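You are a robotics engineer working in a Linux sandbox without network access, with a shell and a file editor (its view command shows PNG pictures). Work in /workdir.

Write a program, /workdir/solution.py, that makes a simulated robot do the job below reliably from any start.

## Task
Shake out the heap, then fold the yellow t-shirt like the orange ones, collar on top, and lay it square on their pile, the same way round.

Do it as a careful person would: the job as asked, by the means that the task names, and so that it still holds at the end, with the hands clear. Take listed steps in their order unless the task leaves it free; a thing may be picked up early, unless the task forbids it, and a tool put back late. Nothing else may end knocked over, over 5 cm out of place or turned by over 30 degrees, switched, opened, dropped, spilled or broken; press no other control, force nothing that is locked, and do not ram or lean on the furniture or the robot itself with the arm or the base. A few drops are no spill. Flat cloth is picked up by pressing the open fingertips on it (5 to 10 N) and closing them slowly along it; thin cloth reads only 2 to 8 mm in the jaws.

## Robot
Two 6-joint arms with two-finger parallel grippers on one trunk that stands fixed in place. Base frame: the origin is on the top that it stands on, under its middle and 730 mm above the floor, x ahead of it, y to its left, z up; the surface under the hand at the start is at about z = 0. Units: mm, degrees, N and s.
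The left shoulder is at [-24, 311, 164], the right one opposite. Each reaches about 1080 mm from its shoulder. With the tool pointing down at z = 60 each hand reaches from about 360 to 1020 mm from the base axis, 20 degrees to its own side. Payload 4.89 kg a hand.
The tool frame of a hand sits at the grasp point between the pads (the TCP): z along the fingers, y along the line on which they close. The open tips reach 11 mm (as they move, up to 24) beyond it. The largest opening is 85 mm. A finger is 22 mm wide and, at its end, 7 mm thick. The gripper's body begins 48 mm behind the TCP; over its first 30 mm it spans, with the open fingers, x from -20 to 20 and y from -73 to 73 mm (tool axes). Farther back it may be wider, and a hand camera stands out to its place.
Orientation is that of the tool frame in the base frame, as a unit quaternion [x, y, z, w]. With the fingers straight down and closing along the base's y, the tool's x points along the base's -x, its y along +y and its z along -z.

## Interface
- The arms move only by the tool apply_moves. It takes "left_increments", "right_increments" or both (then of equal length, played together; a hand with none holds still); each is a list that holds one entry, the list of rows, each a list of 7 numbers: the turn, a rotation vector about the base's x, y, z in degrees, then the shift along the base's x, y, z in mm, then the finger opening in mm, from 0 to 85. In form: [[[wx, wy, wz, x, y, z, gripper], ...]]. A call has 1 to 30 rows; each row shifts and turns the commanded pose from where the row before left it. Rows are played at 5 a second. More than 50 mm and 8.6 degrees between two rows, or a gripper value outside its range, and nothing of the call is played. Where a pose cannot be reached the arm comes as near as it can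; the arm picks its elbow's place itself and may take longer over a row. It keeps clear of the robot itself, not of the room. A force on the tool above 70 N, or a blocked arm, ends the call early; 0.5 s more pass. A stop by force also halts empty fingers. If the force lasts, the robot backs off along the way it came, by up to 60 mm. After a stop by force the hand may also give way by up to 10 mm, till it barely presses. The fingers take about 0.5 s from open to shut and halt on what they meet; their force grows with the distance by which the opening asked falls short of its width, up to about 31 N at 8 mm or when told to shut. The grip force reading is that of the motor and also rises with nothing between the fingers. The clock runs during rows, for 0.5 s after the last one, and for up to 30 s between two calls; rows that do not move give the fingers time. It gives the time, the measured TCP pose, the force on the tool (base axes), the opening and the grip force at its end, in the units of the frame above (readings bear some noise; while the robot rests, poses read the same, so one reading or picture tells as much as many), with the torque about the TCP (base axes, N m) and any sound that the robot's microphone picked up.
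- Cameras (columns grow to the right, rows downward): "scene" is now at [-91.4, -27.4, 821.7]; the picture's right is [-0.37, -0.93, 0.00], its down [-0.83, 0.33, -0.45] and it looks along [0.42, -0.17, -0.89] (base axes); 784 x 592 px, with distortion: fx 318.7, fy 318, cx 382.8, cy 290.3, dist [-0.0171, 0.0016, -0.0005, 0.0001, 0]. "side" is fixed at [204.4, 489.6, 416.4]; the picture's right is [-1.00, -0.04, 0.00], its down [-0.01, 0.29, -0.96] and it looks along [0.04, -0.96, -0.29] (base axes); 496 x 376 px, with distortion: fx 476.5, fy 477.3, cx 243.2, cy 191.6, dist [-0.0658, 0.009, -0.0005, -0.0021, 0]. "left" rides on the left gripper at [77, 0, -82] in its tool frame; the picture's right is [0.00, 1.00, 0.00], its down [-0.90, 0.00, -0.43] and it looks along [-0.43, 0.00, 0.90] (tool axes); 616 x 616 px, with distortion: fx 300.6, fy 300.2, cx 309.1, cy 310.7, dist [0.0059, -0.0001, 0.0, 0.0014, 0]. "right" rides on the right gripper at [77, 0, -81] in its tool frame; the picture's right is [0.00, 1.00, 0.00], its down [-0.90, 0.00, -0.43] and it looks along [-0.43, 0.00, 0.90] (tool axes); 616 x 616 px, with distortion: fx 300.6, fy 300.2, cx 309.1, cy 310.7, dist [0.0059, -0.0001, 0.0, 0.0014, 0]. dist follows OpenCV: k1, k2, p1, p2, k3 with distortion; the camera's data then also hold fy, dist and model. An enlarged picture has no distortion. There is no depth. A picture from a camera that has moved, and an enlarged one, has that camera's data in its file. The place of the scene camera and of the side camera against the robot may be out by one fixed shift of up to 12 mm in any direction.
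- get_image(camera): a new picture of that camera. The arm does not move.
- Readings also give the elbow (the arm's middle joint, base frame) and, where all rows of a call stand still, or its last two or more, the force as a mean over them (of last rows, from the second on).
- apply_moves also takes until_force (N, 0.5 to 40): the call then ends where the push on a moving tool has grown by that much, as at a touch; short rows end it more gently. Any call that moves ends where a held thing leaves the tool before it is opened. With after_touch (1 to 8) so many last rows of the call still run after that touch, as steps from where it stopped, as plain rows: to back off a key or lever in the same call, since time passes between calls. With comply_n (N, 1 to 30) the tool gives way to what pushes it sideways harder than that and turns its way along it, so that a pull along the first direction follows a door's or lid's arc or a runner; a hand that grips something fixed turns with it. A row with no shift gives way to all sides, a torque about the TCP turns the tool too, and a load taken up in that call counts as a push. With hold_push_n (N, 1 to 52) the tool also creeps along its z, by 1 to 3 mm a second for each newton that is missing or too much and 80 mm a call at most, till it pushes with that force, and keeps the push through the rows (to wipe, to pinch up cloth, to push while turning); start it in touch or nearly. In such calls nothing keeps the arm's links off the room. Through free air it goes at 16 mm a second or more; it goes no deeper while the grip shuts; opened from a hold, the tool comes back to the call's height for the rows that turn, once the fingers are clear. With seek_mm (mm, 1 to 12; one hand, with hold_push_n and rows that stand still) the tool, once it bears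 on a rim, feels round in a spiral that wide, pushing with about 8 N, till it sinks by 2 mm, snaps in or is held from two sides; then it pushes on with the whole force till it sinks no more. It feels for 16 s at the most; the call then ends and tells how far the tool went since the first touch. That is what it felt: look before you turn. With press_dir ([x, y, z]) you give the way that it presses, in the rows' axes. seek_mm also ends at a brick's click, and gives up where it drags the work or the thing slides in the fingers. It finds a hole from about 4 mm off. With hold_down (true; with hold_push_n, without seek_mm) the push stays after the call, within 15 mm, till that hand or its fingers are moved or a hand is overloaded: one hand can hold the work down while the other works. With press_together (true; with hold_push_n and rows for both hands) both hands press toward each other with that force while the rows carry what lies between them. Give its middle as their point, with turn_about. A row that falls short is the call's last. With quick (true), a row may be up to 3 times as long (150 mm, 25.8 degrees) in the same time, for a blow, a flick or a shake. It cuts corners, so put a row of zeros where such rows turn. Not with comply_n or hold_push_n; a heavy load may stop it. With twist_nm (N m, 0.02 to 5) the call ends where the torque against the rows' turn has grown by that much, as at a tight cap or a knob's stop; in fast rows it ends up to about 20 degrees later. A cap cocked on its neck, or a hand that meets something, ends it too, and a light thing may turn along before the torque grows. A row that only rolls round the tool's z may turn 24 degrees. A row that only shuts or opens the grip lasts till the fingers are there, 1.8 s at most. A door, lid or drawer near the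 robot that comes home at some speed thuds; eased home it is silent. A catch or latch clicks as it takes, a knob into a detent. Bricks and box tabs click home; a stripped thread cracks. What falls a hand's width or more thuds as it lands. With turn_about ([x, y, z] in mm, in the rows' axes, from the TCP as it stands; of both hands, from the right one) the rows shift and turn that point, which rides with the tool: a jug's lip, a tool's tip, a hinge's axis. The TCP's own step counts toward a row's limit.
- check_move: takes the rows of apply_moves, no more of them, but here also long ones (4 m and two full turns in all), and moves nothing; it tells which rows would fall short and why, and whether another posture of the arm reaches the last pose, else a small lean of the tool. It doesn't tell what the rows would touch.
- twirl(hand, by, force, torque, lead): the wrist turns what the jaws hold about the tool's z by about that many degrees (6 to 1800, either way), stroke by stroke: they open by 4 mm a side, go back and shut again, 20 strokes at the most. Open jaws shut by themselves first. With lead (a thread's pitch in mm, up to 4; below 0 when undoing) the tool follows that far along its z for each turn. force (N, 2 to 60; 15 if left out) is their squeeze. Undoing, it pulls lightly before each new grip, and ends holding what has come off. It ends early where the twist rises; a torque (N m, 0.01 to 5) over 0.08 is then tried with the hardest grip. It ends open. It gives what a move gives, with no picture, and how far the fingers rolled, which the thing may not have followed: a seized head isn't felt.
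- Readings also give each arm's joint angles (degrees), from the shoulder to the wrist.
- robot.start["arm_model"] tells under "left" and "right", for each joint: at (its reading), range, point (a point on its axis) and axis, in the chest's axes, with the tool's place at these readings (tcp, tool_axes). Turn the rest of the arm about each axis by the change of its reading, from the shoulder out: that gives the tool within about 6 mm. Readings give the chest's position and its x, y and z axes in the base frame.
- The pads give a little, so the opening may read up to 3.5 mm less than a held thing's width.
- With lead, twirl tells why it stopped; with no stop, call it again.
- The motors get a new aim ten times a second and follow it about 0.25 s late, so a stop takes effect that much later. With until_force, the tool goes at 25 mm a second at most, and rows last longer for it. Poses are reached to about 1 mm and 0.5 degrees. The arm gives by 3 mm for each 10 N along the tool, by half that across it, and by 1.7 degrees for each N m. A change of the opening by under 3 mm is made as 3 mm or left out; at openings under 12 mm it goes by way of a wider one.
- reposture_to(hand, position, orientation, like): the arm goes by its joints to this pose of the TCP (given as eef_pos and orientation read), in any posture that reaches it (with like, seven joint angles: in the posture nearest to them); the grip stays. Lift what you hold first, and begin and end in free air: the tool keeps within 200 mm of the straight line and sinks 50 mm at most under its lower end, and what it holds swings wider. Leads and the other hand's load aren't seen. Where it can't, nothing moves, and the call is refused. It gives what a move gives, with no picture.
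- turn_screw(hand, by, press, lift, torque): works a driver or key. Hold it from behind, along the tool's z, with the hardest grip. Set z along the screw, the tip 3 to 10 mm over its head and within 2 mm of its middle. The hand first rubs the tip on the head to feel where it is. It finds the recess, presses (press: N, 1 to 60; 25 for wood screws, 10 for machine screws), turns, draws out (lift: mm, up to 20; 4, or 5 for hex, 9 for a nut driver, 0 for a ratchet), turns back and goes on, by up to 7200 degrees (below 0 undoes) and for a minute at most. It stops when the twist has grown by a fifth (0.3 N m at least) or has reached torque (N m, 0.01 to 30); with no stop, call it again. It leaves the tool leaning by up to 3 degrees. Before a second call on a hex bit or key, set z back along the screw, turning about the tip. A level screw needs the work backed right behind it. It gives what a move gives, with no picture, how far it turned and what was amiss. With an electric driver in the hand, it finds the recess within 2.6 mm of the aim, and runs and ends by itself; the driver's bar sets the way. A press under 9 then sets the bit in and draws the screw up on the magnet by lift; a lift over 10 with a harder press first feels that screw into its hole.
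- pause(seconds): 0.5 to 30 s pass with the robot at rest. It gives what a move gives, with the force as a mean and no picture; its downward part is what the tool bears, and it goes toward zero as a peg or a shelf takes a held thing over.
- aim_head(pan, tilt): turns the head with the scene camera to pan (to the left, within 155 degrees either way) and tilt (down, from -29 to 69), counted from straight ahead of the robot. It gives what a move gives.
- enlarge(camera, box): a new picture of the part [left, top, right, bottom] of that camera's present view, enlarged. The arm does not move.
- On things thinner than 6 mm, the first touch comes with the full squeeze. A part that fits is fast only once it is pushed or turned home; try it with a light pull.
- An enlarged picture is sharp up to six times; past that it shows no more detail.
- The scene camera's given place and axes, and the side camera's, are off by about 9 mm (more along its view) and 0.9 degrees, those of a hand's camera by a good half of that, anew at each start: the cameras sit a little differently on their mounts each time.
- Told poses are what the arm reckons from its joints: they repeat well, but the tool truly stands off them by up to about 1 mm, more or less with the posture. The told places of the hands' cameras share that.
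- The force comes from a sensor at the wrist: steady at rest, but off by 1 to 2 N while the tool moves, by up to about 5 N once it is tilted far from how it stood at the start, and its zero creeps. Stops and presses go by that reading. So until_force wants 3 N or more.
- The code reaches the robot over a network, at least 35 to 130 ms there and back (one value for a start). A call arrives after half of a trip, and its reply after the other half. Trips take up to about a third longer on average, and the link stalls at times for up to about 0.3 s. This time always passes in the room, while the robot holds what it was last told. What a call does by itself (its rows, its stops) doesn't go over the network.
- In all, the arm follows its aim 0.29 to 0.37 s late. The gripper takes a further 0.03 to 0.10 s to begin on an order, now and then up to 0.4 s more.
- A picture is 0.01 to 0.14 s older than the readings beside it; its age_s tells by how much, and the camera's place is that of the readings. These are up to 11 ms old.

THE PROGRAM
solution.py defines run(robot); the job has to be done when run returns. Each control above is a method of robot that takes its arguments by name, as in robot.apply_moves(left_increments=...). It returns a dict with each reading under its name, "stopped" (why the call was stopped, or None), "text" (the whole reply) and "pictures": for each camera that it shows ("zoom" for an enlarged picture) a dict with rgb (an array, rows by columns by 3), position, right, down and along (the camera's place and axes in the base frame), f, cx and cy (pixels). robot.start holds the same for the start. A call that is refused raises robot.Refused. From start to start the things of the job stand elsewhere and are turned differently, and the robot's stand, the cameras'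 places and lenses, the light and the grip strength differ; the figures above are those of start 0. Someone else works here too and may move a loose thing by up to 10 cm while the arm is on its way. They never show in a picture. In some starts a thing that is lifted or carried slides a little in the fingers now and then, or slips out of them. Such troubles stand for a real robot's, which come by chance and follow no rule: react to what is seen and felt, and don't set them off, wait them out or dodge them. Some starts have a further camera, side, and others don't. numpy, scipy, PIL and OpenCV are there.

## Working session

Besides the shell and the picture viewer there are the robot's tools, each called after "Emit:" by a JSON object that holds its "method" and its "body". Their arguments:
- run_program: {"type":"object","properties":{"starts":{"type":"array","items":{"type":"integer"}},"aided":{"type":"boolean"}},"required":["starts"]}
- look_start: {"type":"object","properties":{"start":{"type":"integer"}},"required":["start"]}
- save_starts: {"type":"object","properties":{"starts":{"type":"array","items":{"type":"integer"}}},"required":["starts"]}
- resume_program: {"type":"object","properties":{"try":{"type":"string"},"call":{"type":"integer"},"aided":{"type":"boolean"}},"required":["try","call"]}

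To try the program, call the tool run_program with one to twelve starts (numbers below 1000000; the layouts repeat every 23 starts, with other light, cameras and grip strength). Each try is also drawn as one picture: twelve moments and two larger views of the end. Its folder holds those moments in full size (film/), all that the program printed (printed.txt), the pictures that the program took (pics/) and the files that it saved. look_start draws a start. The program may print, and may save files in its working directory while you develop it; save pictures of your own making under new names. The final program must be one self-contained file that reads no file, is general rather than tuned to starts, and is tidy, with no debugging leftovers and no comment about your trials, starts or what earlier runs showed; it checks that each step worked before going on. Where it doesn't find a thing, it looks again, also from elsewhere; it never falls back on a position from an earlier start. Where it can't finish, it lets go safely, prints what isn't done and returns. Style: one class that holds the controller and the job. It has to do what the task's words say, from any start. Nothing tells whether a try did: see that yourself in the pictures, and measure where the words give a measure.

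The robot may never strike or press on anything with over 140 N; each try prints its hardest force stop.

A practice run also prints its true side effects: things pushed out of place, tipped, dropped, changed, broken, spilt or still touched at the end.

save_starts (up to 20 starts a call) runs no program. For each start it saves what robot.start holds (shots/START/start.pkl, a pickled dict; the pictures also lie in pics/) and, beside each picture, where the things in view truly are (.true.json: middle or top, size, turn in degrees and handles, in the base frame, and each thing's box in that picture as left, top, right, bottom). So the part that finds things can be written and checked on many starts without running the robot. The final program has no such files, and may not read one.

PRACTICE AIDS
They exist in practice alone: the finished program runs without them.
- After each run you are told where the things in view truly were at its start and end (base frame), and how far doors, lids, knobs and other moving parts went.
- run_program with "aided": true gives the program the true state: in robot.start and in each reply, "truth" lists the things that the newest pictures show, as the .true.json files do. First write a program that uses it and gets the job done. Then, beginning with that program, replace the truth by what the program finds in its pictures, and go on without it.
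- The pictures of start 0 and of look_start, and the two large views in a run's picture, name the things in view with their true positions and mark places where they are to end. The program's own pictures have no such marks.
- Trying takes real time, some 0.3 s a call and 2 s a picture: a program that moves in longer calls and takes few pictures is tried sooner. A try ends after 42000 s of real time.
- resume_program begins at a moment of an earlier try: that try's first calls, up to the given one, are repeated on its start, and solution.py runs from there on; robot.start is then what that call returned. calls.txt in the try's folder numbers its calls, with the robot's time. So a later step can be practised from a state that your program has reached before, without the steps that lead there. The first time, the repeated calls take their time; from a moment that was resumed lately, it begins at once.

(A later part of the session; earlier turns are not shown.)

```bash
cd /workdir; cat dev/head.py dev/ctl.py
```

```text
"""Shake out the yellow t-shirt, fold it like the orange ones and lay it on their pile."""
import contextlib
import itertools
import math
from collections import namedtuple

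import cv2
import numpy as np
from scipy import ndimage
from scipy.spatial.transform import Rotation

HANDS = ("left", "right")
SIDE = {"left": 1, "right": -1}
OTHER = {"left": "right", "right": "left"}
DOWN = np.diag([-1.0, 1.0, -1.0])   # tool axes with the fingers down, closing along y
ROW_TIME = 0.2
OPENING = 40.0                      # of the fingers for a pinch, mm
TIP = 24.0                          # shut fingertips beyond the TCP, mm

# Arm dimensions, mm.
UPPER_ARM, FOREARM, WRIST_SIDE, WRIST_AHEAD, WRIST_TO_TCP = 425.0, 392.0, 134.0, 100.0, 242.0

# Top view of the table: base-frame place of its first pixel, mm per pixel, size.
MAP_X, MAP_Y, MAP_STEP, MAP_SHAPE = 760.0, 620.0, 2.0, (480, 720)

# The flat shirt, mm: across from its middle line and along from the hem. Half of the outline and its corners.
PATTERN = np.array([(0, 0), (168, 0), (175, 286), (216, 266), (279, 352), (220, 400), (156, 436),
                    (74, 468), (60, 481), (0, 471)], float)
CORNERS = {"hem": (PATTERN[1], (0.7, -0.7)), "sleeve": (PATTERN[4], (1.0, 0.1))}     # place and way out
SUN, SUN_RADIUS = 340.0, 30.0       # the white disc of the motif, on the middle line
LENGTH = PATTERN[:, 1].max()
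UPPER_SLEEVE = 195.0                # from the middle line to where a side is held for laying the shirt out
INSET = 18.0                        # a pinch lies this far inside a corner
HEM, REACH = PATTERN[1, 0], PATTERN[:, 0].max()    # from the middle line to a hem corner and to a sleeve's tip
PLEAT, WAIST_PLEAT = 18.0, 28.0     # this much cloth stands up between the fingers; in the wide pinch at the waist

PILE_TOP = 47.0
PILE_RIM = np.array([10.0, 8.0])      # the pile's rounded ends and sides reach this far beyond the box that is fitted
ROLL = 158.0                        # the last joint is kept this near to its middle
TIME_LIMIT, REDO_LIMIT = 620.0, 420.0

# Where to pinch, the yaws that the hand may have there (the best first), the way out to the cloth's edge,
# the hand's turn to come and the tilts it may have.
Grasp = namedtuple("Grasp", "place yaws out turn tilts", defaults=(np.zeros(2), 0.0, range(-50, 51, 10)))
# Both hands level: the middle and the heading of the line from the right one to the left one, its length and height;
# the speed and least number of rows on the way there; how much the hands should lean inward and forward.
Bar = namedtuple("Bar", "middle line span z speed rows inward forward", defaults=(400.0, 1, 0.0, 0.0))
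# Masks of the shirt and of its motif in the top view, and the place of the motif's sun if all of it shows.
Shirt = namedtuple("Shirt", "mask motif sun")
# A shoulder in the right hand and the hem in the left: whether on the fold line, and toward which x the sleeve will hang.
Hold = namedtuple("Hold", "grasps on_line way")


class Trouble(Exception):
    """A step did not work out; the job goes on from a fresh look."""


class NoWay(Trouble):
    """The planner found no free way; nothing has moved."""


def unit(v):
    v = np.asarray(v, float)
    return v / np.maximum(np.linalg.norm(v, axis=-1, keepdims=True), 1e-9)


def heading(v):
    return math.degrees(math.atan2(v[1], v[0]))


def direction(degrees):
    return np.array([math.cos(math.radians(degrees)), math.sin(math.radians(degrees))])


def wrap(degrees):
    return (degrees + 180.0) % 360.0 - 180.0


def turned(degrees):
    """The rows ahead and left of a frame with this heading."""
    return np.stack([direction(degrees), direction(degrees + 90)])


def closing_along(*headings):
    """The yaws at which the fingers close along these headings."""
    return [wrap(line + quarter) for line in headings for quarter in (90, -90)]


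def stop(xy=None, z=None, yaw=None, lean=None, grip=None, speed=400.0, rows=1, wish=None, firm=0.0):
    """A waypoint of the fingertips; what is left out stays.

    The planner picks a missing lean near the wish, and firm holds it there about the line on which the fingers close.
    """
    return dict(xy=xy, z=z, yaw=yaw, lean=lean, grip=grip, speed=speed, rows=rows, wish=wish, firm=firm)


class ShirtFolder:
    def __init__(self, robot):
        self.robot = robot
        self.state = dict(robot.start)
        chest = np.array(self.state["chest position"], float)
        self.shoulder = {h: chest + self.state["arm_model"][h]["point"][0] for h in HANDS}
        self.grip = {h: 85.0 if self.gap(h) > 80 else self.gap(h) for h in HANDS}
        self.camera_error = {h: np.zeros(2) for h in HANDS}     # of what it sees on the table, at yaw 0
        self.wall_x, self.wall_y = np.inf, -np.inf
        self.obstacles = {}             # name -> (middle, radius, height)
        self.pile = None                # middle, heading of the collar end, length and width
        self.sides_folded = False
        self.repeats = self.setbacks = 0
        self.chance = np.random.default_rng(0)
        steps = np.arange(-80.0, 81.0, 10.0)
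        leans = np.stack(np.meshgrid(steps, steps), -1).reshape(-1, 2)
        self.leans = leans[np.linalg.norm(leans, axis=1) <= 81]
        rows, cols = np.indices(MAP_SHAPE)
        self.map_xy = self.to_table(np.stack([cols, rows], -1))

    # ---------------------------------------------------------------- readings

    def call(self, name, **arguments):
        reply = getattr(self.robot, name)(**arguments)
        self.state.update(reply)
        return reply

    def gap(self, hand):
        return float(self.state[hand + "_finger_gap"])

    def force(self, hand):
        return np.array(self.state[hand + "_force"], float)

    def pose(self, hand):
        """Fingertip place, yaw and lean of a hand as one vector."""
        axes = Rotation.from_quat(self.state[hand + "_orientation"]).as_matrix()
        along = axes[:, 2]
        lean = unit(along[:2]) * math.degrees(math.acos(np.clip(-along[2], -1, 1)))
        flat = self.axes(np.array([0, 0, 0, 0, *lean])).T @ axes
        yaw = -math.degrees(math.atan2(flat[1, 0], flat[0, 0]))
        tcp = np.array(self.state[hand + "_eef_pos"])
        facing = self.facing(hand, tcp - WRIST_TO_TCP * along)
        return np.array([*(tcp + TIP * along), facing + wrap(yaw - facing), *lean])

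    # ---------------------------------------------------------------- arm model

    @staticmethod
    def axes(poses):
        """Tool axes for poses (x, y, z, yaw, lean to x, lean to y)."""
        flat = np.radians(np.reshape(poses, (-1, 6)))
        zero = np.zeros(len(flat))
        lean = Rotation.from_rotvec(np.stack([flat[:, 5], -flat[:, 4], zero], 1))
        yaw = Rotation.from_rotvec(np.stack([zero, zero, flat[:, 3]], 1))
        return ((lean * yaw).as_matrix() @ DOWN).reshape(np.shape(poses)[:-1] + (3, 3))

    def facing(self, hand, wrist):
        """The yaw at which the last joint is in the middle of its range, with the wrist over a place."""
        out = wrist[:2] - self.shoulder[hand][:2]
        offset = math.degrees(math.asin(min(WRIST_SIDE / np.linalg.norm(out), 1)))
        return heading(out) + SIDE[hand] * offset

    def arm(self, hand, poses):
        """Balls that cover the arm at these poses, their radii, and how far the joints are from their ends."""
        mirror = np.array([1.0, -SIDE[hand], 1.0])
        axes = self.axes(poses) * mirror[:, None]
        x, y, z = axes[..., 0], axes[..., 1], axes[..., 2]
        base, tip = self.shoulder[hand] * mirror, poses[..., :3] * mirror
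        wrist = tip - (WRIST_TO_TCP + TIP) * z
        out = wrist - base
        radius = np.hypot(out[..., 0], out[..., 1])
        pan = np.arctan2(out[..., 1], out[..., 0]) - np.arcsin(WRIST_SIDE / np.maximum(radius, WRIST_SIDE + 1))
        zero = np.zeros_like(pan)
        ahead = np.stack([np.cos(pan), np.sin(pan), zero], -1)
        side = np.stack([-np.sin(pan), np.cos(pan), zero], -1)
        link = unit(np.cross(z, side))
        knee = wrist - WRIST_AHEAD * link
        far, high = ((knee - base) * ahead).sum(-1), knee[..., 2] - base[2]
        span = np.hypot(far, high)
        cosine = (UPPER_ARM ** 2 + span ** 2 - FOREARM ** 2) / (2 * UPPER_ARM * np.maximum(span, 1))
        rise = np.arctan2(high, far) + np.arccos(np.clip(cosine, -1, 1))
        elbow = base + UPPER_ARM * (np.cos(rise)[..., None] * ahead + np.sin(rise)[..., None] * [0, 0, 1])
        cuff = knee - 127 * side
        roll = np.degrees(np.arctan2((np.cross(link, -x) * z).sum(-1), -(link * x).sum(-1)))
        balls = [(tip - 45 * z, 28), (tip - 90 * z + 38 * y, 26), (tip - 90 * z - 38 * y, 26),
                 (tip + 77 * x - 106 * z, 24), (tip - 145 * z, 48),
                 (wrist + 55 * z, 44), (wrist - 20 * z, 50), (knee - 15 * link, 48), (knee - 64 * side, 44),
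                 (cuff - 15 * side, 48), (0.75 * cuff + 0.25 * elbow, 42), (0.5 * cuff + 0.5 * elbow, 44),
                 (0.25 * cuff + 0.75 * elbow, 44), (elbow + 10 * side, 64), (elbow + 150 * side, 102),
                 (0.33 * base + 0.67 * elbow + 138 * side, 58), (0.67 * base + 0.33 * elbow + 138 * side, 58),
                 (base + 150 * side, 98), (base + 0 * side, 96), (base + 0 * side - [0, 0, 130], 82)]
        room = np.stack([UPPER_ARM + FOREARM - span, span - 135, radius - WRIST_SIDE - 10,
                         6 * (168 - np.abs(roll)), 300 * (0.9 - np.abs((z * side).sum(-1)))], -1)
        centres = np.stack([b[0] for b in balls], -2) * mirror
        return centres.astype(np.float32), np.array([b[1] for b in balls], np.float32), room

    @staticmethod
    def ball_gaps(a, a_radii, b, b_radii):
        square = (a * a).sum(-1)[..., :, None] + (b * b).sum(-1)[..., None, :] - 2 * a @ np.swapaxes(b, -1, -2)
        gaps = np.sqrt(np.maximum(square, 0)) - a_radii[:, None] - b_radii
        return gaps.reshape(gaps.shape[:-2] + (-1,))

    def crowding(self, hand, poses, other=None):
        """Cost of poses by their nearness to walls, things, the robot and the joints' ends; and the least gap."""
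        balls, radii, room = self.arm(hand, poses)
        moving, size = balls[..., :17, :], radii[:17]
        gaps = [room, self.wall_x - moving[..., 0] - size, moving[..., 1] - self.wall_y - size,
                moving[..., 1:, 2] - size[1:] + 10,
                np.concatenate([self.ball_gaps(balls[..., :7, :], radii[:7], balls[..., 10:17, :], radii[10:17]) - 20,
                                self.ball_gaps(balls[..., :10, :], radii[:10], balls[..., 17:, :], radii[17:])], -1)]
        mast = [8.0, 0.0] + np.clip(moving[..., 2:3] - 100, 0, 800) * [-0.16, 0.0]
        gaps.append(np.linalg.norm(moving[..., :2] - mast, axis=-1) - size - 22)
        for middle, radius, height in self.obstacles.values():
            beside = np.linalg.norm(moving[..., :2] - middle, axis=-1) - radius
            gaps.append(np.maximum(beside, moving[..., 2] - height) - size + 15)
        if other is not None:
            other_balls, other_radii, _ = self.arm(OTHER[hand], other)
            gaps.append(self.ball_gaps(balls[..., :15, :], radii[:15], other_balls[..., :18, :], other_radii[:18]) - 3)
        self.parts = gaps  # DEV
        gaps = np.concatenate(gaps, -1)
        return (np.maximum(35 - gaps, 0) ** 2 + 10 * np.maximum(5 - gaps, 0) ** 2).sum(-1), gaps.min(-1)

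    # ---------------------------------------------------------------- moving

    def timetable(self, routes):
        """Rows (pose, opening, wished lean, its weights) of the hands through their waypoints; free leans are NaN."""
        now = {h: np.array([*self.pose(h), self.grip[h], *self.pose(h)[4:6], 0.02, routes[h][0]["firm"]]) for h in routes}
        table = {h: [now[h].copy()] for h in routes}
        for index in range(max(map(len, routes.values()))):
            goals, count = {}, 1
            for hand, route in routes.items():
                point = route[index] if index < len(route) else stop(lean=None if np.isnan(now[hand][4]) else now[hand][4:6])
                goal = now[hand].copy()
                goal[4:6], goal[7:] = np.nan, (0, 0, 0.02 if point["wish"] is None else 0.4, point["firm"])
                for key, part in (("xy", slice(0, 2)), ("z", 2), ("yaw", 3), ("lean", slice(4, 6)), ("grip", 6),
                                  ("lean", slice(7, 9)), ("wish", slice(7, 9))):
                    if point[key] is not None:
                        goal[part] = point[key]
                change = goal - now[hand]
                count = max(count, point["rows"], math.ceil(abs(change[3]) / 20 - 0.1),
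                            math.ceil(np.linalg.norm(change[:3]) / (point["speed"] * ROW_TIME) - 0.1))
                goals[hand] = goal
            for hand, goal in goals.items():
                rows = now[hand] + np.outer(np.arange(1, count + 1) / count, goal - now[hand])
                if not np.abs(goal[4:6] - now[hand][4:6]).max() < 3:
                    rows[:, 4:6] = np.nan
                rows[-1] = goal
                table[hand].extend(rows)
                now[hand] = goal
        return {h: np.array(rows) for h, rows in table.items()}

    def choose_leans(self, hand, rows, other):
        """Fill the free leans of a hand's rows with the smoothest ones that keep the arm clear."""
        free = np.isnan(rows[:, 4])
        if not free.any():
            return rows
        options = np.repeat(rows[:, None, :6], len(self.leans), 1)
        options[free, :, 4:6] = self.leans + (rows[free, None, 7:9] + 5) % 10 - 5
        cost = np.zeros(options.shape[:2])
        cost[free] = self.crowding(hand, options[free], None if other is None else other[free, None, :6])[0]
        off = options[..., 4:6] - rows[:, None, 7:9]
        sideways = (off * np.array([direction(yaw) for yaw in rows[:, 3]])[:, None]).sum(-1)
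        cost += rows[:, 9:10] * (off ** 2).sum(-1) + rows[:, 10:] * sideways ** 2
        total, came_from = cost[0], []
        for i in range(1, len(rows)):
            a, b = options[i, :, 4:6], options[i - 1, :, 4:6]
            steps = total + 0.6 * ((a * a).sum(1)[:, None] + (b * b).sum(1) - 2 * a @ b.T)
            came_from.append(steps.argmin(1))
            total = cost[i] + steps.min(1)
        picks = [int(total.argmin())]
        for back in reversed(came_from):
            picks.append(int(back[picks[-1]]))
        leans = options[np.arange(len(rows)), picks[::-1], 4:6]
        rows = rows.copy()
        rows[free, 4:6] = ndimage.convolve1d(leans, [0.25, 0.5, 0.25], axis=0, mode="nearest")[free]
        return rows

    def plan(self, routes):
        """Rows (pose and opening) for the hands that move, clear of the room and of each other."""
        table = self.timetable(routes)
        count = len(next(iter(table.values())))
        plan = {h: None if h in table else np.tile(self.pose(h), (count, 1)) for h in HANDS}
        for hand in list(table) + list(table)[:len(table) - 1]:
            plan[hand] = self.choose_leans(hand, table[hand], plan[OTHER[hand]])
        turns = np.max([np.linalg.norm(np.diff(plan[h][:, 3:6], axis=0), axis=1) for h in table], 0)
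        times = np.concatenate([[0]] + [i + np.arange(1, n + 1) / n
                                        for i, n in enumerate(np.maximum(np.ceil(turns / 23), 1))])
        plan = {h: np.stack([np.interp(times, np.arange(count), c) for c in plan[h].T[:7]], 1) for h in HANDS}
        for hand in table:
            gaps = self.crowding(hand, plan[hand][:, :6], plan[OTHER[hand]][:, :6])[1]
            self.check_gaps(hand, gaps, plan[hand])
        return {h: plan[h] for h in table}

    def check_gaps(self, hand, gaps, rows):
        if gaps.min() < min(gaps[0], 0) - 6:
            raise NoWay(f"no free way for the {hand} arm")

    def move(self, **routes):
        """Take the hands through their waypoints together."""
        plan, increments = self.plan(routes), {}
        for hand, rows in plan.items():
            axes = self.axes(rows[:, :6])
            tcp = rows[:, :3] - TIP * axes[:, :, 2]
            pressing = self.force(hand)[2]
            if pressing > 3:            # the commanded pose lies under the measured one
                tcp[0, 2] -= 0.3 * min(pressing, 20)
            turns = Rotation.from_matrix(axes[1:] @ np.swapaxes(axes[:-1], 1, 2)).as_rotvec(degrees=True)
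            increments[hand] = np.column_stack([turns, np.diff(tcp, axis=0), np.clip(rows[1:, 6], 0, 85)])
        for first in range(0, len(increments[hand]), 30):
            stopped = self.play({h: rows[first:first + 30] for h, rows in increments.items()}, quick=True)
            miss = max(np.linalg.norm(self.pose(h)[:3] - rows[:first + 31][-1, :3]) for h, rows in plan.items())
            if stopped or miss > 14:
                raise Trouble(f"a move ended early: {stopped or 'out of reach'}")

    def travel(self, routes):
        """Take empty hands through their waypoints: together, else one after the other."""
        for hands in (list(routes), list(routes)[:1], list(routes)[1:]):
            try:
                if hands:
                    self.move(**{h: routes[h] for h in hands})
                    break
            except NoWay:
                continue
        else:
            raise NoWay("no free way for the arms")
        if len(hands) < len(routes):
            self.move(**{h: route for h, route in routes.items() if h not in hands})

    def play(self, increments, **options):
        """Play rows as they are; tell why they were stopped, if they were."""
        rows = {h + "_increments": [np.round(part, 3).tolist()] for h, part in increments.items()}
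        try:
            reply = self.call("apply_moves", **rows, **options)
        except self.robot.Refused as refusal:
            raise Trouble(f"a move was refused: {refusal}")
        self.grip.update({h: float(part[-1][6]) for h, part in increments.items()})
        return reply["stopped"]

    # ---------------------------------------------------------------- seeing

    @staticmethod
    def to_table(pixels):
        pixels = np.asarray(pixels, float)
        return np.stack([MAP_X - MAP_STEP * pixels[..., 1], MAP_Y - MAP_STEP * pixels[..., 0]], -1)

    @staticmethod
    def to_map(points):
        points = np.asarray(points, float)
        return np.stack([MAP_Y - points[..., 1], MAP_X - points[..., 0]], -1) / MAP_STEP

    @staticmethod
    def project(picture, points):
        rays = np.asarray(points, np.float32) - picture["position"].astype(np.float32)
        rays = rays @ np.stack([picture["right"], picture["down"], picture["along"]], 1).astype(np.float32)
        depth = np.maximum(rays[..., 2], 1)
        x, y = np.clip(rays[..., 0] / depth, -2, 2), np.clip(rays[..., 1] / depth, -2, 2)
        k1, k2, p1, p2, _ = map(float, picture.get("dist", np.zeros(5)))
        r2 = x * x + y * y
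        gain = 1 + k1 * r2 + k2 * r2 * r2
        u = x * gain + 2 * p1 * x * y + p2 * (r2 + 2 * x * x)
        v = y * gain + 2 * p2 * x * y + p1 * (r2 + 2 * y * y)
        return picture["f"] * u + picture["cx"], picture.get("fy", picture["f"]) * v + picture["cy"]

    def photograph(self, hand):
        """A hand camera's picture, with the first row that the fingers may hide."""
        picture = dict(self.call("get_image", camera=hand)["pictures"][hand])
        pose = self.pose(hand)
        edge = pose[:3] + self.axes(pose) @ [12, 0, 0 if self.gap(hand) < 70 else -10]
        picture["last_row"] = float(self.project(picture, edge)[1]) - 8
        picture["position"] = picture["position"] - [*(self.camera_error[hand] @ turned(pose[3])), 0]
        return picture

    def top_view(self, picture, height=0.0):
        """Log colours of the plane at this height, seen from above, and where they are known."""
        u, v = self.project(picture, np.dstack([self.map_xy, np.full(MAP_SHAPE, height)]))
        rows, cols = picture["rgb"].shape[:2]
        known = (u > 1) & (u < cols - 2) & (v > 1) & (v < min(rows - 2, picture.get("last_row", rows)))
        rgb = cv2.GaussianBlur(picture["rgb"].astype(np.float32), (0, 0), 0.6)
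        return np.log(cv2.remap(rgb, u, v, cv2.INTER_LINEAR) + 6), known

    def on_table(self, margin=0.0):
        return (self.map_xy[..., 0] < self.wall_x - margin) & (self.map_xy[..., 1] > self.wall_y + margin)

    def colours(self, picture, height=0.0):
        """Masks of the colours in a top view, told apart against the colour of the table."""
        logs, known = self.top_view(picture, height)
        red, blue = logs[..., 0] - logs[..., 1], logs[..., 1] - logs[..., 2]
        hue, light = blue - 1.5 * red, logs[..., 1]
        known &= self.on_table(-4)
        wood = known & (hue < 0.1) & (red > 0.1) & (red < 0.42) & (self.map_xy[..., 0] > 100)
        if wood.sum() < 500:
            raise Trouble("the table is not in view")
        red, blue, hue, light = (c - np.median(c[wood][::7]) for c in (red, blue, hue, light))
        return dict(known=known, light=light,
                    yellow=known & (hue > 0.27) & (blue > 0.1) & (red > -0.32) & (light > -0.7),
                    green=known & (hue > 0.35) & (red <= -0.32) & (blue > -0.2) & (light > -0.7),
                    white=known & (light > 0.35) & (red < -0.15) & (blue <= 0.1),
                    orange=known & (red > 0.08) & (blue > 0.05) & (hue < 0.1) & (light + red > 0.3),
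                    reddish=known & (red > 0.1) & (light > -0.9),
                    blue=known & (red < -0.36) & (blue < -0.42))

    @staticmethod
    def largest(mask):
        count, labels, stats, _ = cv2.connectedComponentsWithStats(mask.astype(np.uint8), connectivity=4)
        return labels == 1 + np.argmax(stats[1:, cv2.CC_STAT_AREA]) if count > 1 else np.zeros_like(mask)

    @staticmethod
    def morph(mask, operation, size):
        disc = cv2.getStructuringElement(cv2.MORPH_ELLIPSE, (size, size))
        return cv2.morphologyEx(mask.astype(np.uint8), operation, disc) > 0

    @staticmethod
    def filled(mask):
        outlines, _ = cv2.findContours(mask.astype(np.uint8), cv2.RETR_EXTERNAL, cv2.CHAIN_APPROX_SIMPLE)
        return cv2.drawContours(np.zeros(mask.shape, np.uint8), outlines, -1, 1, -1) > 0

    @staticmethod
    def hull(mask):
        canvas = np.zeros(mask.shape, np.uint8)
        if mask.any():
            cv2.fillConvexPoly(canvas, cv2.convexHull(cv2.findNonZero(mask.astype(np.uint8))), 1)
        return canvas > 0

    def shirt_mask(self, colours):
        yellow = self.morph(colours["yellow"], cv2.MORPH_OPEN, 3)
        body = self.largest(self.morph(yellow | colours["green"], cv2.MORPH_CLOSE, 3))
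        if (body & yellow).sum() * MAP_STEP ** 2 < 3000:
            raise Trouble("the yellow shirt is not in view")
        return self.filled(body)

    def outline(self, mask):
        outlines, _ = cv2.findContours(mask.astype(np.uint8), cv2.RETR_EXTERNAL, cv2.CHAIN_APPROX_NONE)
        return self.to_table(max(outlines, key=len)[:, 0])

    # ---------------------------------------------------------------- pinching

    def pinch_poses(self, grasps, height, alone=False):
        """For each hand's grasp, the pose with most room; and the cost of these poses."""
        options = {}
        for hand, grasp in grasps.items():
            poses, costs = [], []
            for rank, yaw in enumerate(grasp.yaws):
                rolls = np.abs([yaw, yaw + grasp.turn]) * (len(grasp.yaws) > 1)
                place = grasp.place - 13 * abs(grasp.out @ direction(yaw + 90)) * grasp.out    # both fingers on the cloth
                for tilt in grasp.tilts:
                    poses.append([*place, height, yaw, *(tilt * direction(yaw))])
                    costs.append(120 * (rank // 2) + 0.4 * tilt ** 2 + 0.005 * (rolls ** 2).sum()
                                 + 0.02 * (np.maximum(rolls - 110, 0) ** 3).sum())
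            poses = np.array(poses)
            costs = costs + self.crowding(hand, poses)[0] + 0.5 * self.crowding(hand, poses + [0, 0, 60, 0, 0, 0])[0]
            best = np.argsort(costs)[:32]
            options[hand] = poses[best], costs[best]
        if alone:
            return {hand: poses[best[0]]}, costs[best[0]]
        for hand in HANDS:
            options.setdefault(hand, (self.pose(hand)[None], np.zeros(1)))
        (left, left_costs), (right, right_costs) = options["left"], options["right"]
        pairs = self.crowding("left", np.repeat(left[:, None], len(right), 1), right[None])[0]
        pairs += left_costs[:, None] + right_costs - self.crowding("left", left)[0][:, None]
        i, j = np.unravel_index(pairs.argmin(), pairs.shape)
        return {h: pose for h, pose in (("left", left[i]), ("right", right[j])) if h in grasps}, pairs[i, j]

    def approach(self, grasps, height, opening, clearance):
        """Bring the open fingertips just over their places: both together, else one after the other."""
        routes = {}
        for hand, pose in self.pinch_poses(grasps, height)[0].items():
            lean = pose[4:6]
            level = height + 2 + 11 * math.sin(math.radians(np.linalg.norm(lean)))
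            routes[hand] = [stop(pose[:2], height + clearance, pose[3], grip=opening, speed=650, wish=lean),
                            stop(z=level + 14, lean=lean, speed=550), stop(z=level, lean=lean)]
        self.travel(routes)

    def over_pile(self, place):
        return np.linalg.norm(place - self.pile[0]) < 165

    def pinch(self, grasps, height=0.0, opening=OPENING, clearance=110.0, push=7.0):
        """Press the open fingertips on the cloth at each hand's place and shut them slowly along it."""
        if any(self.over_pile(grasp.place) for grasp in grasps.values()):
            height = PILE_TOP + 20
        self.approach(grasps, height, opening, clearance)
        rows = np.zeros((4 + round(height / 3.5), 7))
        rows[:, 6] = opening
        closing = [[0, 0, 0, 0.6 * (-1) ** i, 0, 0, gap] for i, gap in enumerate(np.linspace(opening, 12, round(opening / 8))[1:])]
        self.play({h: np.vstack([rows, closing]) for h in grasps}, hold_push_n=push)
        self.play({h: np.array([[0, 0, 0, 0, 0, 0, 0], [0, 0, 0, 0, 0, 12, 0]], float) for h in grasps})
        self.check_hold(*grasps)

    def holds(self, hand):
        return self.grip[hand] == 0 and 1.0 < self.gap(hand) < 30

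    def check_hold(self, *hands):
        for hand in hands:
            if not self.holds(hand):
                raise Trouble(f"the {hand} hand holds no cloth")
```

```bash
cd /workdir; cat dev/job.py
```

```text
    # ---------------------------------------------------------------- looking

    def withdrawal(self, hand):
        """Waypoints that open a hand and draw it back and up from where it is."""
        pose = self.pose(hand)
        if pose[2] > 200 and self.grip[hand] > 0:
            return [stop(lean=pose[4:6])] * 3
        back = pose[:3] - 25 * self.axes(pose)[:, 2]
        return [stop(lean=pose[4:6], grip=max(self.grip[hand], 34.0), rows=2), stop(back[:2], back[2] + 15, wish=pose[4:6]),
                stop(z=max(back[2] + 70, 140), speed=550)]

    def aside(self, hand):
        """A waypoint out of the other hand's way."""
        return stop((self.wall_x - 330, self.wall_y + 1030) if hand == "left" else (self.wall_x - 230, self.wall_y + 250),
                    430, 0, speed=600)

    def go_and_look(self):
        """Let go, and take the right hand over the work place and the left one over the pile."""
        over_pile = self.pile[0] + [30, -35] if self.pile else (self.wall_x - 345, self.wall_y + 840)
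        views = {"left": stop(over_pile, 430, 0, grip=85, speed=650, wish=(0, 0)),
                 "right": stop((self.wall_x - 250, self.wall_y + 400), 450, 0, grip=85, speed=650, wish=(0, 0))}
        busy = any(self.pose(h)[2] < 200 or self.grip[h] == 0 for h in HANDS)
        try:
            self.move(**{h: self.withdrawal(h) * busy + [views[h]] for h in HANDS})
        except NoWay:
            self.travel({h: self.withdrawal(h) for h in HANDS})
            self.travel({h: [views[h]] for h in HANDS})

    def search(self, finder, *hands):
        """What a finder makes of a hand's picture; if nothing, it looks again from other places."""
        starts = {h: self.pose(h) for h in hands}
        for shift, hand in itertools.product((None, (-50, -70, 60), (-70, 70, 60), (30, 0, 80)), hands):
            try:
                if shift:
                    place = starts[hand][:3] + np.multiply(shift, [1, SIDE[hand], 1])
                    self.move(**{hand: [stop(place[:2], place[2], wish=(shift[0] / 5, 0))]})
                return finder(self.photograph(hand))
            except Trouble as trouble:
                reason = trouble
        raise reason

    def find_shirt(self, picture, height):
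        colours = self.colours(picture, height)
        mask = self.shirt_mask(colours)
        unseen = ~colours["known"] & self.on_table(4)
        if (self.morph(mask, cv2.MORPH_DILATE, 5) & unseen).sum() > 60:
            raise Trouble("the yellow shirt is not in full view")
        inside = self.morph(mask, cv2.MORPH_ERODE, 7)
        sun = self.map_xy[self.largest(colours["white"] & inside)]
        self.note("sun", len(sun) * MAP_STEP ** 2 / (math.pi * SUN_RADIUS ** 2))  # DEV
        whole = len(sun) * MAP_STEP ** 2 > 0.6 * math.pi * SUN_RADIUS ** 2
        return Shirt(mask, (colours["green"] | colours["white"]) & inside, sun.mean(0) if whole else None)

    def keep_pile(self, picture):
        """Note where the pile and the other heap are in a picture."""
        self.find_other_heap(picture)
        self.pile = self.find_pile(picture)
        self.obstacles["pile"] = (self.pile[0], 145.0, PILE_TOP)

    def align_camera(self, hand, place):
        """Look down on a thing with the hand turned two opposite ways: half the shift seen is what the camera sits off."""
        views, first = [], self.facing(hand, place) - 90
        for yaw, size in ((first, 150), (first + 180, 120)):
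            self.travel({OTHER[hand]: [self.aside(OTHER[hand])],
                         hand: [stop(place + 65 * direction(yaw), 440, yaw, grip=85, speed=650, wish=(0, 0))]})
            logs = self.top_view(self.photograph(hand), 35.0)[0]
            views.append(cv2.getRectSubPix(logs[..., 0] - logs[..., 2], (size, size), tuple(self.to_map(place))))
        _, likeness, _, at = cv2.minMaxLoc(cv2.matchTemplate(*views, cv2.TM_CCOEFF_NORMED))
        if likeness > 0.8:
            self.camera_error[hand] = turned(first) @ (self.to_table(at) - self.to_table([15, 15])) / 2

    def survey(self):
        """Find the walls and the pile, and align the hands' cameras."""
        self.call("aim_head", pan=-15, tilt=55)
        self.find_walls([self.robot.start["pictures"][h] for h in HANDS])
        self.go_and_look()
        self.search(self.keep_pile, "left", "right")
        heap = self.search(lambda picture: self.find_shirt(picture, 30.0), "right").mask
        for hand, place in (("left", self.pile[0]), ("right", self.map_xy[heap].mean(0))):
            with contextlib.suppress(Trouble):
                self.align_camera(hand, place)

    # ---------------------------------------------------------------- carrying with both hands

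    def hand_line(self):
        """Middle, heading and length of the line from the right hand to the left one."""
        left, right = self.pose("left")[:2], self.pose("right")[:2]
        return (left + right) / 2, heading(left - right), np.linalg.norm(left - right)

    def follow(self, hand, path, line, yaw, tilt):
        """A hand's poses at the bars of a path, when it starts on a line with this yaw and inward tilt."""
        poses, side = [], SIDE[hand]
        for bar, turn in zip(path, np.cumsum(wrap(np.diff([line] + [bar.line for bar in path])))):
            place = bar.middle + side * bar.span / 2 * direction(bar.line)
            lean = [-side * (tilt + bar.inward), -bar.forward] @ turned(bar.line)
            facing = self.facing(hand, place - (WRIST_TO_TCP + TIP) * np.sin(np.radians(lean)))
            poses.append([*place, bar.z, np.clip(yaw + turn, facing - ROLL, facing + ROLL), *lean])
        return np.array(poses)

    def carry(self, path, tilts=None):
        """Take both hands, with the cloth between them, through a list of bars; with tilts, they keep their leans."""
        line, routes = self.hand_line()[1], {}
        for hand in HANDS:
            poses = self.follow(hand, path, line, self.pose(hand)[3], tilts[hand] if tilts else 0.0)
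            routes[hand] = [stop(pose[:2], bar.z, pose[3], speed=bar.speed, rows=bar.rows, wish=pose[4:6] if tilts else None,
                                 firm=5.0 if tilts and not bar.forward else 0.0) for bar, pose in zip(path, poses)]
        self.move(**routes)
        self.check_hold(*HANDS)

    def hang(self, middle, height):
        """Lift the shirt with both hands side by side and pull it taut between them; return their span."""
        start, line, span = self.hand_line()
        turn = wrap(90 - line)
        self.carry([Bar(start + part * (middle - start), line + part * turn, span - 15, 100 + math.sqrt(part) * (height - 100), 500)
                    for part in np.linspace(0, 1, 2 + int(abs(turn) / 30))])
        rows = np.zeros((20, 7))
        for _ in range(2):
            rows[:, 4] = min(5.0, (600 - self.hand_line()[2]) / 40)
            if self.play({"left": rows, "right": -rows}, until_force=3.5) or self.hand_line()[2] > 590:
                break
        self.check_hold(*HANDS)
        return self.hand_line()[2] - 12

    # ---------------------------------------------------------------- shaking out

    @staticmethod
    def corner_grasp(tip, out):
        return Grasp(tip - INSET * out, closing_along(*(heading(out) + 90 + skew for skew in (0, -25, 25, -50, 50, 90))), out)

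    def choose_tip(self, mask, match):
        """The grasp for the right hand alone: best a sleeve's tip, then a corner beside a long fold, then any sharp tip."""
        cloth = self.map_xy[self.morph(mask, cv2.MORPH_ERODE, 5)]
        middle = cloth[np.linalg.norm(cloth - cloth.mean(0), axis=1).argmin()]
        end = cloth[np.linalg.norm(cloth - middle, axis=1).argmax()]
        fold = cloth[np.linalg.norm(cloth - end, axis=1).argmax()] - end
        tips = []
        for tip, out, fill in self.find_tips(mask):
            beside = np.linalg.norm(fold) > 430 and abs((tip - end) @ direction(heading(fold) + 90)) > 160
            tips.append((3 * fill - np.linalg.norm(tip - middle) / 400 - beside, tip, out))
        if match and match["score"] > 450:
            sleeves = (self.find_corner(mask, match, "sleeve", side) for side in (-1, 1))
            tips += [(-3 * sure, tip, out) for tip, out, sure in filter(None, sleeves)]
        options = [(cost, self.corner_grasp(tip, out)) for cost, tip, out in tips
                   if np.linalg.norm(tip - self.pile[0]) > 200] + [(3.0, Grasp(middle, closing_along(0, 90)))]
        return min(options, key=lambda option: option[0] + 0.3 * self.setbacks * self.chance.random()
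                   + self.pinch_poses({"right": option[1]}, 0.0, alone=True)[1] / 4000)[1]

    def shake_and_string_out(self):
        """Shake the shirt in the right hand and draw it out in a line; return its far tip, way out and length."""
        lane, end = self.wall_x - 135, self.wall_y + 120
        route = [stop(z=480 if self.over_pile(self.pose("right")[:2]) else 170), stop((lane - 60, end + 490), 590, speed=550)]
        route += [stop(z=z, speed=700) for z in (590, 480, 480, 590, 590, 480, 480, 590)]
        route += [stop((lane, end + ahead), z, speed=speed, rows=rows)      # it swings out and lands at full length
                  for ahead, z, speed, rows in ((625, 585, 250, 3), (625, 585, 250, 2), (485, 390, 650, 2), (0, 30, 450, 1))]
        watch = stop((self.wall_x - 230, end + 500), 400, 0, grip=85, speed=600)
        self.move(right=route, left=[self.aside("left")] * (len(route) - 1) + [watch])
        self.check_hold("right")
        mask = self.shirt_mask(self.colours(self.photograph("left"), 6.0))
        here = self.pose("right")[:2]
        tips = self.find_tips(mask)
        if not tips:
            raise Trouble("no corner of the shirt sticks out")
        tip, out, _ = max(tips, key=lambda found: np.linalg.norm(found[0] - here))
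        return tip, out, np.linalg.norm(tip - here)

    def shake_out(self, mask, match):
        """Shake the shirt by one tip after another till it hangs full length, then lay it out by both ends.

        From a sleeve the opposite hem corner hangs lowest, and the other way round.
        """
        grasp = self.choose_tip(mask, match)
        if grasp.place[1] > self.pose("left")[1] - 200:
            self.move(left=[self.aside("left")])
        for enough in (505, 505, 495, 485, 460, 420):
            self.pinch({"right": grasp}, clearance=150.0)
            tip, out, length = self.shake_and_string_out()
            grasp = self.corner_grasp(tip, out)
            if length > enough:
                break
            self.move(right=self.withdrawal("right"), left=[self.aside("left")])
        else:
            raise Trouble("the shirt stays tangled")
        self.pinch({"left": grasp})
        self.spread(min(self.wall_y + 500, self.pile[0][1] - 310), 440, lambda: 1)

    def spread(self, y, height, choose_way):
        """Shake the shirt between both hands, swing it out and lay it down, away from the robot (1) or toward it (-1)."""
        near, far = max(self.wall_x - 420, 205), self.wall_x - 55
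        span = self.hang(np.array([near + 130, y]), height)
        way = choose_way()
        first, last = (near, far)[::way]
        path = [(first + 130 * way, height, 100, 1)] + [(first + 130 * way, height - dip, 700, 1) for dip in (90, 90, 0, 0)]
        path += [(first, min(height, 530), 700, 2), (first + 10 * way, min(far - near + 10, height - 160), 750, 2),
                 (last - 50 * way, 70, 420, 1), (last, 20, 250, 1)]
        self.carry([Bar(np.array([x, y]), 90.0, span, z, speed, rows) for x, z, speed, rows in path])

    def way_for_face_up(self, guess):
        """The way to lay down a shirt that hangs by one side: away from the robot if its head sees the motif's hills."""
        picture = self.call("get_image", camera="scene")["pictures"]["scene"]
        right, left = self.pose("right")[:3], self.pose("left")[:3]
        along, down = np.meshgrid(np.arange(0.1, 0.6, 0.01), np.arange(100.0, 340.0, 4.0))
        u, v = self.project(picture, right + along[..., None] * (left - right) - down[..., None] * [0, 0, 1])
        logs = np.log(cv2.remap(picture["rgb"].astype(np.float32), u, v, cv2.INTER_LINEAR) + 6)
        red, blue = logs[..., 0] - logs[..., 1], logs[..., 1] - logs[..., 2]
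        yellow = blue > 0.5
        self.note("face", guess, yellow.mean(), ((red < np.median(red) - 0.25) & (blue > 0.1)).mean())  # DEV
        if yellow.mean() < 0.7:
            return guess
        return 1 if ((red < np.median(red[yellow]) - 0.25) & (blue > 0.1)).mean() > 0.004 else -1

    # ---------------------------------------------------------------- folding

    def fold_plan(self):
        """For each hand, how far from the shirt's middle line it takes hold, and how wide it folds the shirt."""
        width = float(np.clip(self.pile[2][1] + self.widen, 204, 220))
        return {"right": (width / 2 - self.off_shoulder, width), "left": ((width - self.taper) / 2 - self.off_hem, width - self.taper)}

    def work_y(self):
        """The middle of a shirt that lies across before the robot, beside the pile."""
        return float(np.clip(self.pile[0][1] - 400, self.wall_y + 320, self.shoulder["right"][1] + 230))

    def is_cloth(self, mask, points):
        cols, rows = np.clip(np.rint(self.to_map(points)).astype(int), 0, np.subtract(MAP_SHAPE[::-1], 1)).T
        return mask[rows, cols]

    def edge_point(self, mask, place, out):
        """A place just inside the cloth's edge on the line through a place, going outward; None if no edge is near."""
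        points = place + np.outer(np.arange(-40.0, 26.0), out)
        cloth = self.is_cloth(mask, points)
        return points[np.flatnonzero(cloth).max()] - 16 * out if cloth[0] and not cloth[-1] else None

    def fold_grasps(self, shirt, match, side):
        """Grasps at the hem and the shoulder on one side's fold line and how sure they are, if that side lies open and face up."""
        if shirt.sun is None:
            return None
        halves = {hand: line for hand, (line, _) in self.fold_plan().items()}
        (corner, local), fit = self.refit(match, np.array([side * HEM, 0.0]), (20 * side, -5), (180 * side, 130))
        middle_line = shirt.sun - corner + side * HEM * local[0]
        _, axes = self.frame(shirt.sun, heading(middle_line))
        above = np.interp(halves["right"], *PATTERN[7:3:-1].T) - SUN
        shoulder = self.edge_point(shirt.mask, shirt.sun + [side * halves["right"], above] @ axes, axes[1])
        hem = self.edge_point(shirt.mask, corner - side * (HEM - halves["left"]) * local[0], -local[1])
        self.note("fits", side, fit, np.linalg.norm(middle_line), wrap(heading(axes[1]) - heading(local[1])), shoulder, hem,  # DEV
                  None if shoulder is None else (shoulder - shirt.sun) @ axes[1] + 16 - above)  # DEV
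        if shoulder is None or hem is None or fit < 0.55 or abs(np.linalg.norm(middle_line) - SUN) > 28:
            return None
        outside = shirt.sun + np.array([[side * 146, 62], [side * 161, 0]]) @ axes
        if axes[1] @ local[1] < 0.97 or abs(axes[0, 0]) < 0.85 or not self.is_cloth(shirt.mask, outside).all():
            return None
        closings = closing_along(*(heading(axes[0]) + skew for skew in (0, -10, 10, -20, 20)))
        return Grasp(hem, closings), Grasp(shoulder, closings), fit + 2.5 + (shoulder - shirt.sun) @ axes[1] / 100

    def side_grasps(self, mask, match, side):
        """Grasps at the hem corner and the sleeve of one side and how sure they are, if both lie free."""
        corner, sleeve = (self.find_corner(mask, match, kind, side) for kind in ("hem", "sleeve"))
        if corner is None:
            return None
        place = np.array([side * UPPER_SLEEVE, np.interp(UPPER_SLEEVE, *PATTERN[7:3:-1].T)])
        (point, local), fit = self.refit(match, place, (40 * side, 300), (285 * side, 490))
        upper = self.edge_point(mask, point, local[1])
        if fit > 0.56 and upper is not None:
            closings = closing_along(*(heading(local[0]) - 25 * side + skew for skew in (0, -25, 25, -50, 50, 90)))
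            return self.corner_grasp(*corner[:2]), Grasp(upper, closings, local[1]), corner[2] + fit
        return sleeve and (self.corner_grasp(*corner[:2]), self.corner_grasp(*sleeve[:2]), corner[2] + sleeve[2])

    def side_hold(self, shirt, match):
        """The best hold of one side of the shirt that the arms can take, if any."""
        best, most = None, 0.0
        for side, on_line in itertools.product((-1, 1), (True, False)):
            found = self.fold_grasps(shirt, match, side) if on_line else self.side_grasps(shirt.mask, match, side)
            if not found:
                continue
            hem, top, sure = found
            turn = wrap(90 - heading(hem.place - top.place))
            if abs(turn) > 145 or self.over_pile(hem.place) or self.over_pile(top.place):
                continue
            grasps = {"left": hem._replace(turn=turn), "right": top._replace(turn=turn)}
            merit = sure - self.pinch_poses(grasps, 0.0)[1] / 6000
            self.note("side", side, hem.place.round(), top.place.round(), on_line, sure, merit, turn)  # DEV
            if merit > most:
                outward = side * direction(heading(match["frame"][1][0]) + turn)
                best, most = Hold(grasps, on_line, 1 if outward[0] > 0 else -1), merit
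        return best

    def fold_sides(self, way):
        """Held along one fold line, its sleeve hangs behind; lay down the other sleeve, turn back and lay the body over it."""
        y, plan = self.work_y(), self.fold_plan()
        line, width = plan["right"]
        crease = self.wall_x - np.clip(self.wall_x - 420, 80, 115) - (width if way > 0 else 0)
        flap = REACH + line - width
        span = self.hang(np.array([crease + way * (flap + 15), y]), REACH + line - PLEAT + 25)
        routes = {}
        for hand in HANDS:
            body = plan[hand][1] - PLEAT - self.z_depth
            path = [(flap + 5, body + flap + 12, 200, 1), (-10, body, 200, 1), (-10, body, 200, 2), (50, body - 35, 200, 1),
                    (body - 43, 62, 200, 1), (body - 2, 14, 150, 1)]
            routes[hand] = [stop((crease + way * ahead, y + SIDE[hand] * span / 2), z, speed=speed, rows=rows)
                            for ahead, z, speed, rows in path]
        self.sides_folded = True
        self.move(**routes)
        self.check_hold(*HANDS)

    def measure(self, shirt, guess):
        """The box of a folded shirt, with the heading of its collar; what juts out at its ends and sides; the motif's offset."""
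        if shirt.motif.sum() < 600:
            raise Trouble("the motif is not on top")
        middle, angle, size = self.fit_box(shirt.mask, guess)
        local = (self.outline(shirt.mask) - middle) @ turned(angle).T
        jutting = np.stack([-local.min(0), local.max(0)]) - size / 2
        return middle, angle, size, jutting, (self.map_xy[shirt.motif].mean(0) - middle) @ turned(angle).T

    def find_strip(self, shirt):
        """Middle, heading of the collar and size of the shirt, if it lies face up with both sides folded under well."""
        if shirt.motif.sum() < 600:
            return None
        middle, angle, size, jutting, offset = self.measure(shirt, -90.0)
        self.note("box", middle, angle, size, jutting, offset)  # DEV
        if (np.abs(size - [LENGTH - 8, self.pile[2][1] + 4]) < [30, self.strip_slack]).all() \
                and (jutting < [26, 18]).all() and offset[0] > 0 and abs(offset[1]) < 22:
            return middle, angle, size
        return None

    # ---------------------------------------------------------------- stacking

    def way_to_pile(self, waist, line, span, length):
        """The bars that lift the shirt by its waist, turn it and lay it on the pile from the collar end."""
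        middle, angle, _ = self.pile
        ahead, drop, inward = direction(angle), length / 2 - WAIST_PLEAT, self.inward
        end = middle - (length / 4 - WAIST_PLEAT - self.end_shift) * ahead
        first, top = end + (drop + self.pile_lead) * ahead, PILE_TOP + drop + 30
        path = [Bar(waist, line, span, 50, 200), Bar(waist, line, span, drop + 15, 260, inward=inward)]
        path += [Bar(waist + part * (first - waist), line + part * wrap(angle + 90 - line), span, top, 260, inward=inward)
                 for part in (0.25, 0.5, 0.75, 1.0)]
        return path + [Bar(first, angle + 90, span, top - self.sink, rows=4, inward=inward),
                       Bar(end + 140 * ahead, angle + 90, span, PILE_TOP + 125, self.lay_speed, inward=inward),
                       Bar(end + 50 * ahead, angle + 90, span, PILE_TOP + 66, self.lay_speed, inward=inward / 2, forward=15),
                       Bar(end, angle + 90, span, PILE_TOP + 20, 130, forward=15)]

    def waist_grasps(self, path):
        """Grasps square to the shirt at the first bar, tilted so that the arms have room all the way as they are."""
        path = [path[0]._replace(z=5)] + path
        line, tilts, poses = path[0].line, np.arange(-15, 31, 5), {}
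        for hand in HANDS:      # the cameras point away from each other
            poses[hand] = np.array([self.follow(hand, path, line, line - 90 - 90 * SIDE[hand], tilt) for tilt in tilts])
        left, right = np.broadcast_arrays(poses["left"][:, None], poses["right"])
        costs = self.crowding("left", left, right)[0] + self.crowding("right", right, left)[0]
        costs = costs @ ([3.0] + [0.1 if bar.forward else 1.0 for bar in path[1:]]) + 0.5 * np.add.outer(tilts ** 2, tilts ** 2)
        picks = np.unravel_index(costs.argmin(), costs.shape)
        self.note("waist", costs.min(), tilts[list(picks)])  # DEV
        return {h: Grasp(poses[h][pick, 0, :2], [poses[h][pick, 0, 3]], tilts=[tilts[pick]]) for h, pick in zip(HANDS, picks)}

    def stack(self, strip):
        """Lift the shirt by its waist, so that it hangs in two halves, and lay it on the pile, collar up."""
        self.search(self.keep_pile, "left", "right")
        waist, collar, (length, width) = strip
        span = max(width - 2 * self.waist_inset, 100.0)
        grasps = self.waist_grasps(self.way_to_pile(waist + self.waist_shift * direction(collar), collar + 90, span, length))
        self.pinch(grasps, 3.0, 2 * WAIST_PLEAT + 4, push=9.0)
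        self.sides_folded = False
        waist, line, span = self.hand_line()
        path, tilts = self.way_to_pile(waist, line, span + 3, length), {h: grasps[h].tilts[0] for h in HANDS}
        self.carry(path[:-3], tilts)
        self.carry(path[-3:], tilts)

    def check_pile(self):
        """Look at the shirt on the pile from above; raise what is wrong with it."""
        def finder(picture):
            return self.find_shirt(picture, PILE_TOP + 13), self.colours(picture, PILE_TOP)["orange"]

        self.go_and_look()
        middle, angle, size = self.pile
        shirt, orange = self.search(finder, "left")
        shirt = shirt._replace(mask=self.largest(self.morph(shirt.mask, cv2.MORPH_OPEN, 11)))     # without its gleam on the arm
        *_, jutting, offset = self.measure(shirt, angle)
        local = (self.outline(shirt.mask) - middle) @ turned(angle).T
        beyond = np.stack([-local.min(0), local.max(0)]) - size / 2 - PILE_RIM
        uncovered = self.morph(orange & ~self.morph(shirt.mask, cv2.MORPH_DILATE, 27), cv2.MORPH_OPEN, 5)
        self.note("packet", beyond, _[1] - angle, _[2], jutting, offset, uncovered.sum())  # DEV
        if max(np.abs(beyond).max(), np.abs(beyond.sum(0)).max()) > 25 or uncovered.sum() > 250:
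            raise Trouble("the shirt does not lie square on the pile")
        if abs(offset[1]) > 25 or (jutting > [24, 17]).any():
            raise Trouble("the shirt on the pile is not folded neatly")

    # ---------------------------------------------------------------- the job

    def set_down(self):
        """Bring whatever the hands still hold down to the table."""
        held = [h for h in HANDS if self.holds(h) and self.pose(h)[2] > 120]
        if len(held) == 2:
            middle, line, span = self.hand_line()
            place = np.array([self.wall_x - 130, self.wall_y + 410])
            self.carry([Bar(middle, line, span - 10, 350), Bar(place - [130, 0], 90.0, span - 10, 350), Bar(place, 90.0, span - 10, 30)])
        elif held:
            hand, other = held[0], OTHER[held[0]]
            self.move(**{other: self.withdrawal(other) + [self.aside(other)]})
            self.move(**{hand: [stop(z=520), stop((self.wall_x - 170, self.wall_y + 620)),
                                stop((self.wall_x - 150, self.wall_y + 380), 40)]})

    def next_step(self):
        """Look at the shirt and do what it needs next; tell whether it has been laid on the pile."""
        self.go_and_look()
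        if not self.sides_folded:
            with contextlib.suppress(Trouble):
                self.keep_pile(self.photograph("left"))
        shirt = self.search(lambda picture: self.find_shirt(picture, 9.0 if self.sides_folded else 4.0), "right", "left")
        self.repeats += 1
        strip = self.find_strip(shirt) if self.sides_folded and self.repeats < 3 else None
        if strip:
            self.stack(strip)
            return True
        self.sides_folded = False
        match = self.match_pattern(shirt)
        hold = self.side_hold(shirt, match) if match and match["score"] > 380 and self.repeats < 5 else None
        if hold is None:
            self.repeats = 0
            self.shake_out(shirt.mask, match)
            return False
        origin, axes = match["frame"]
        face_up = (np.linalg.norm(self.map_xy[shirt.motif] - origin - 325 * axes[1], axis=1) < 90).sum() > 25
        self.note("hold", hold[1:], face_up)  # DEV
        self.pinch(hold.grasps)
        if hold.on_line:
            self.fold_sides(hold.way)
            self.repeats = 0
        else:
            self.spread(self.work_y(), 560, lambda: self.way_for_face_up(hold.way if face_up else -hold.way))
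        return False

    def work(self):
        """Do the job; tell what is not done, if anything."""
        undone = "the time has run out"
        while self.state["clock"] < TIME_LIMIT and self.setbacks < 15:
            stacked = False
            try:
                if self.pile is None:
                    self.survey()
                stacked = self.next_step()
                if stacked:
                    self.check_pile()
                    return None
            except Trouble as trouble:
                self.note("TROUBLE", str(trouble))  # DEV
                undone = str(trouble)
                self.setbacks += 1
                if stacked and self.state["clock"] > self.redo_until:
                    break
                with contextlib.suppress(Trouble):
                    self.set_down()
        return undone

    def run(self):
        undone = self.work()
        with contextlib.suppress(Trouble):
            self.go_and_look()
        if undone:
            print(f"The yellow t-shirt does not lie neatly folded on the pile: {undone}.")
```

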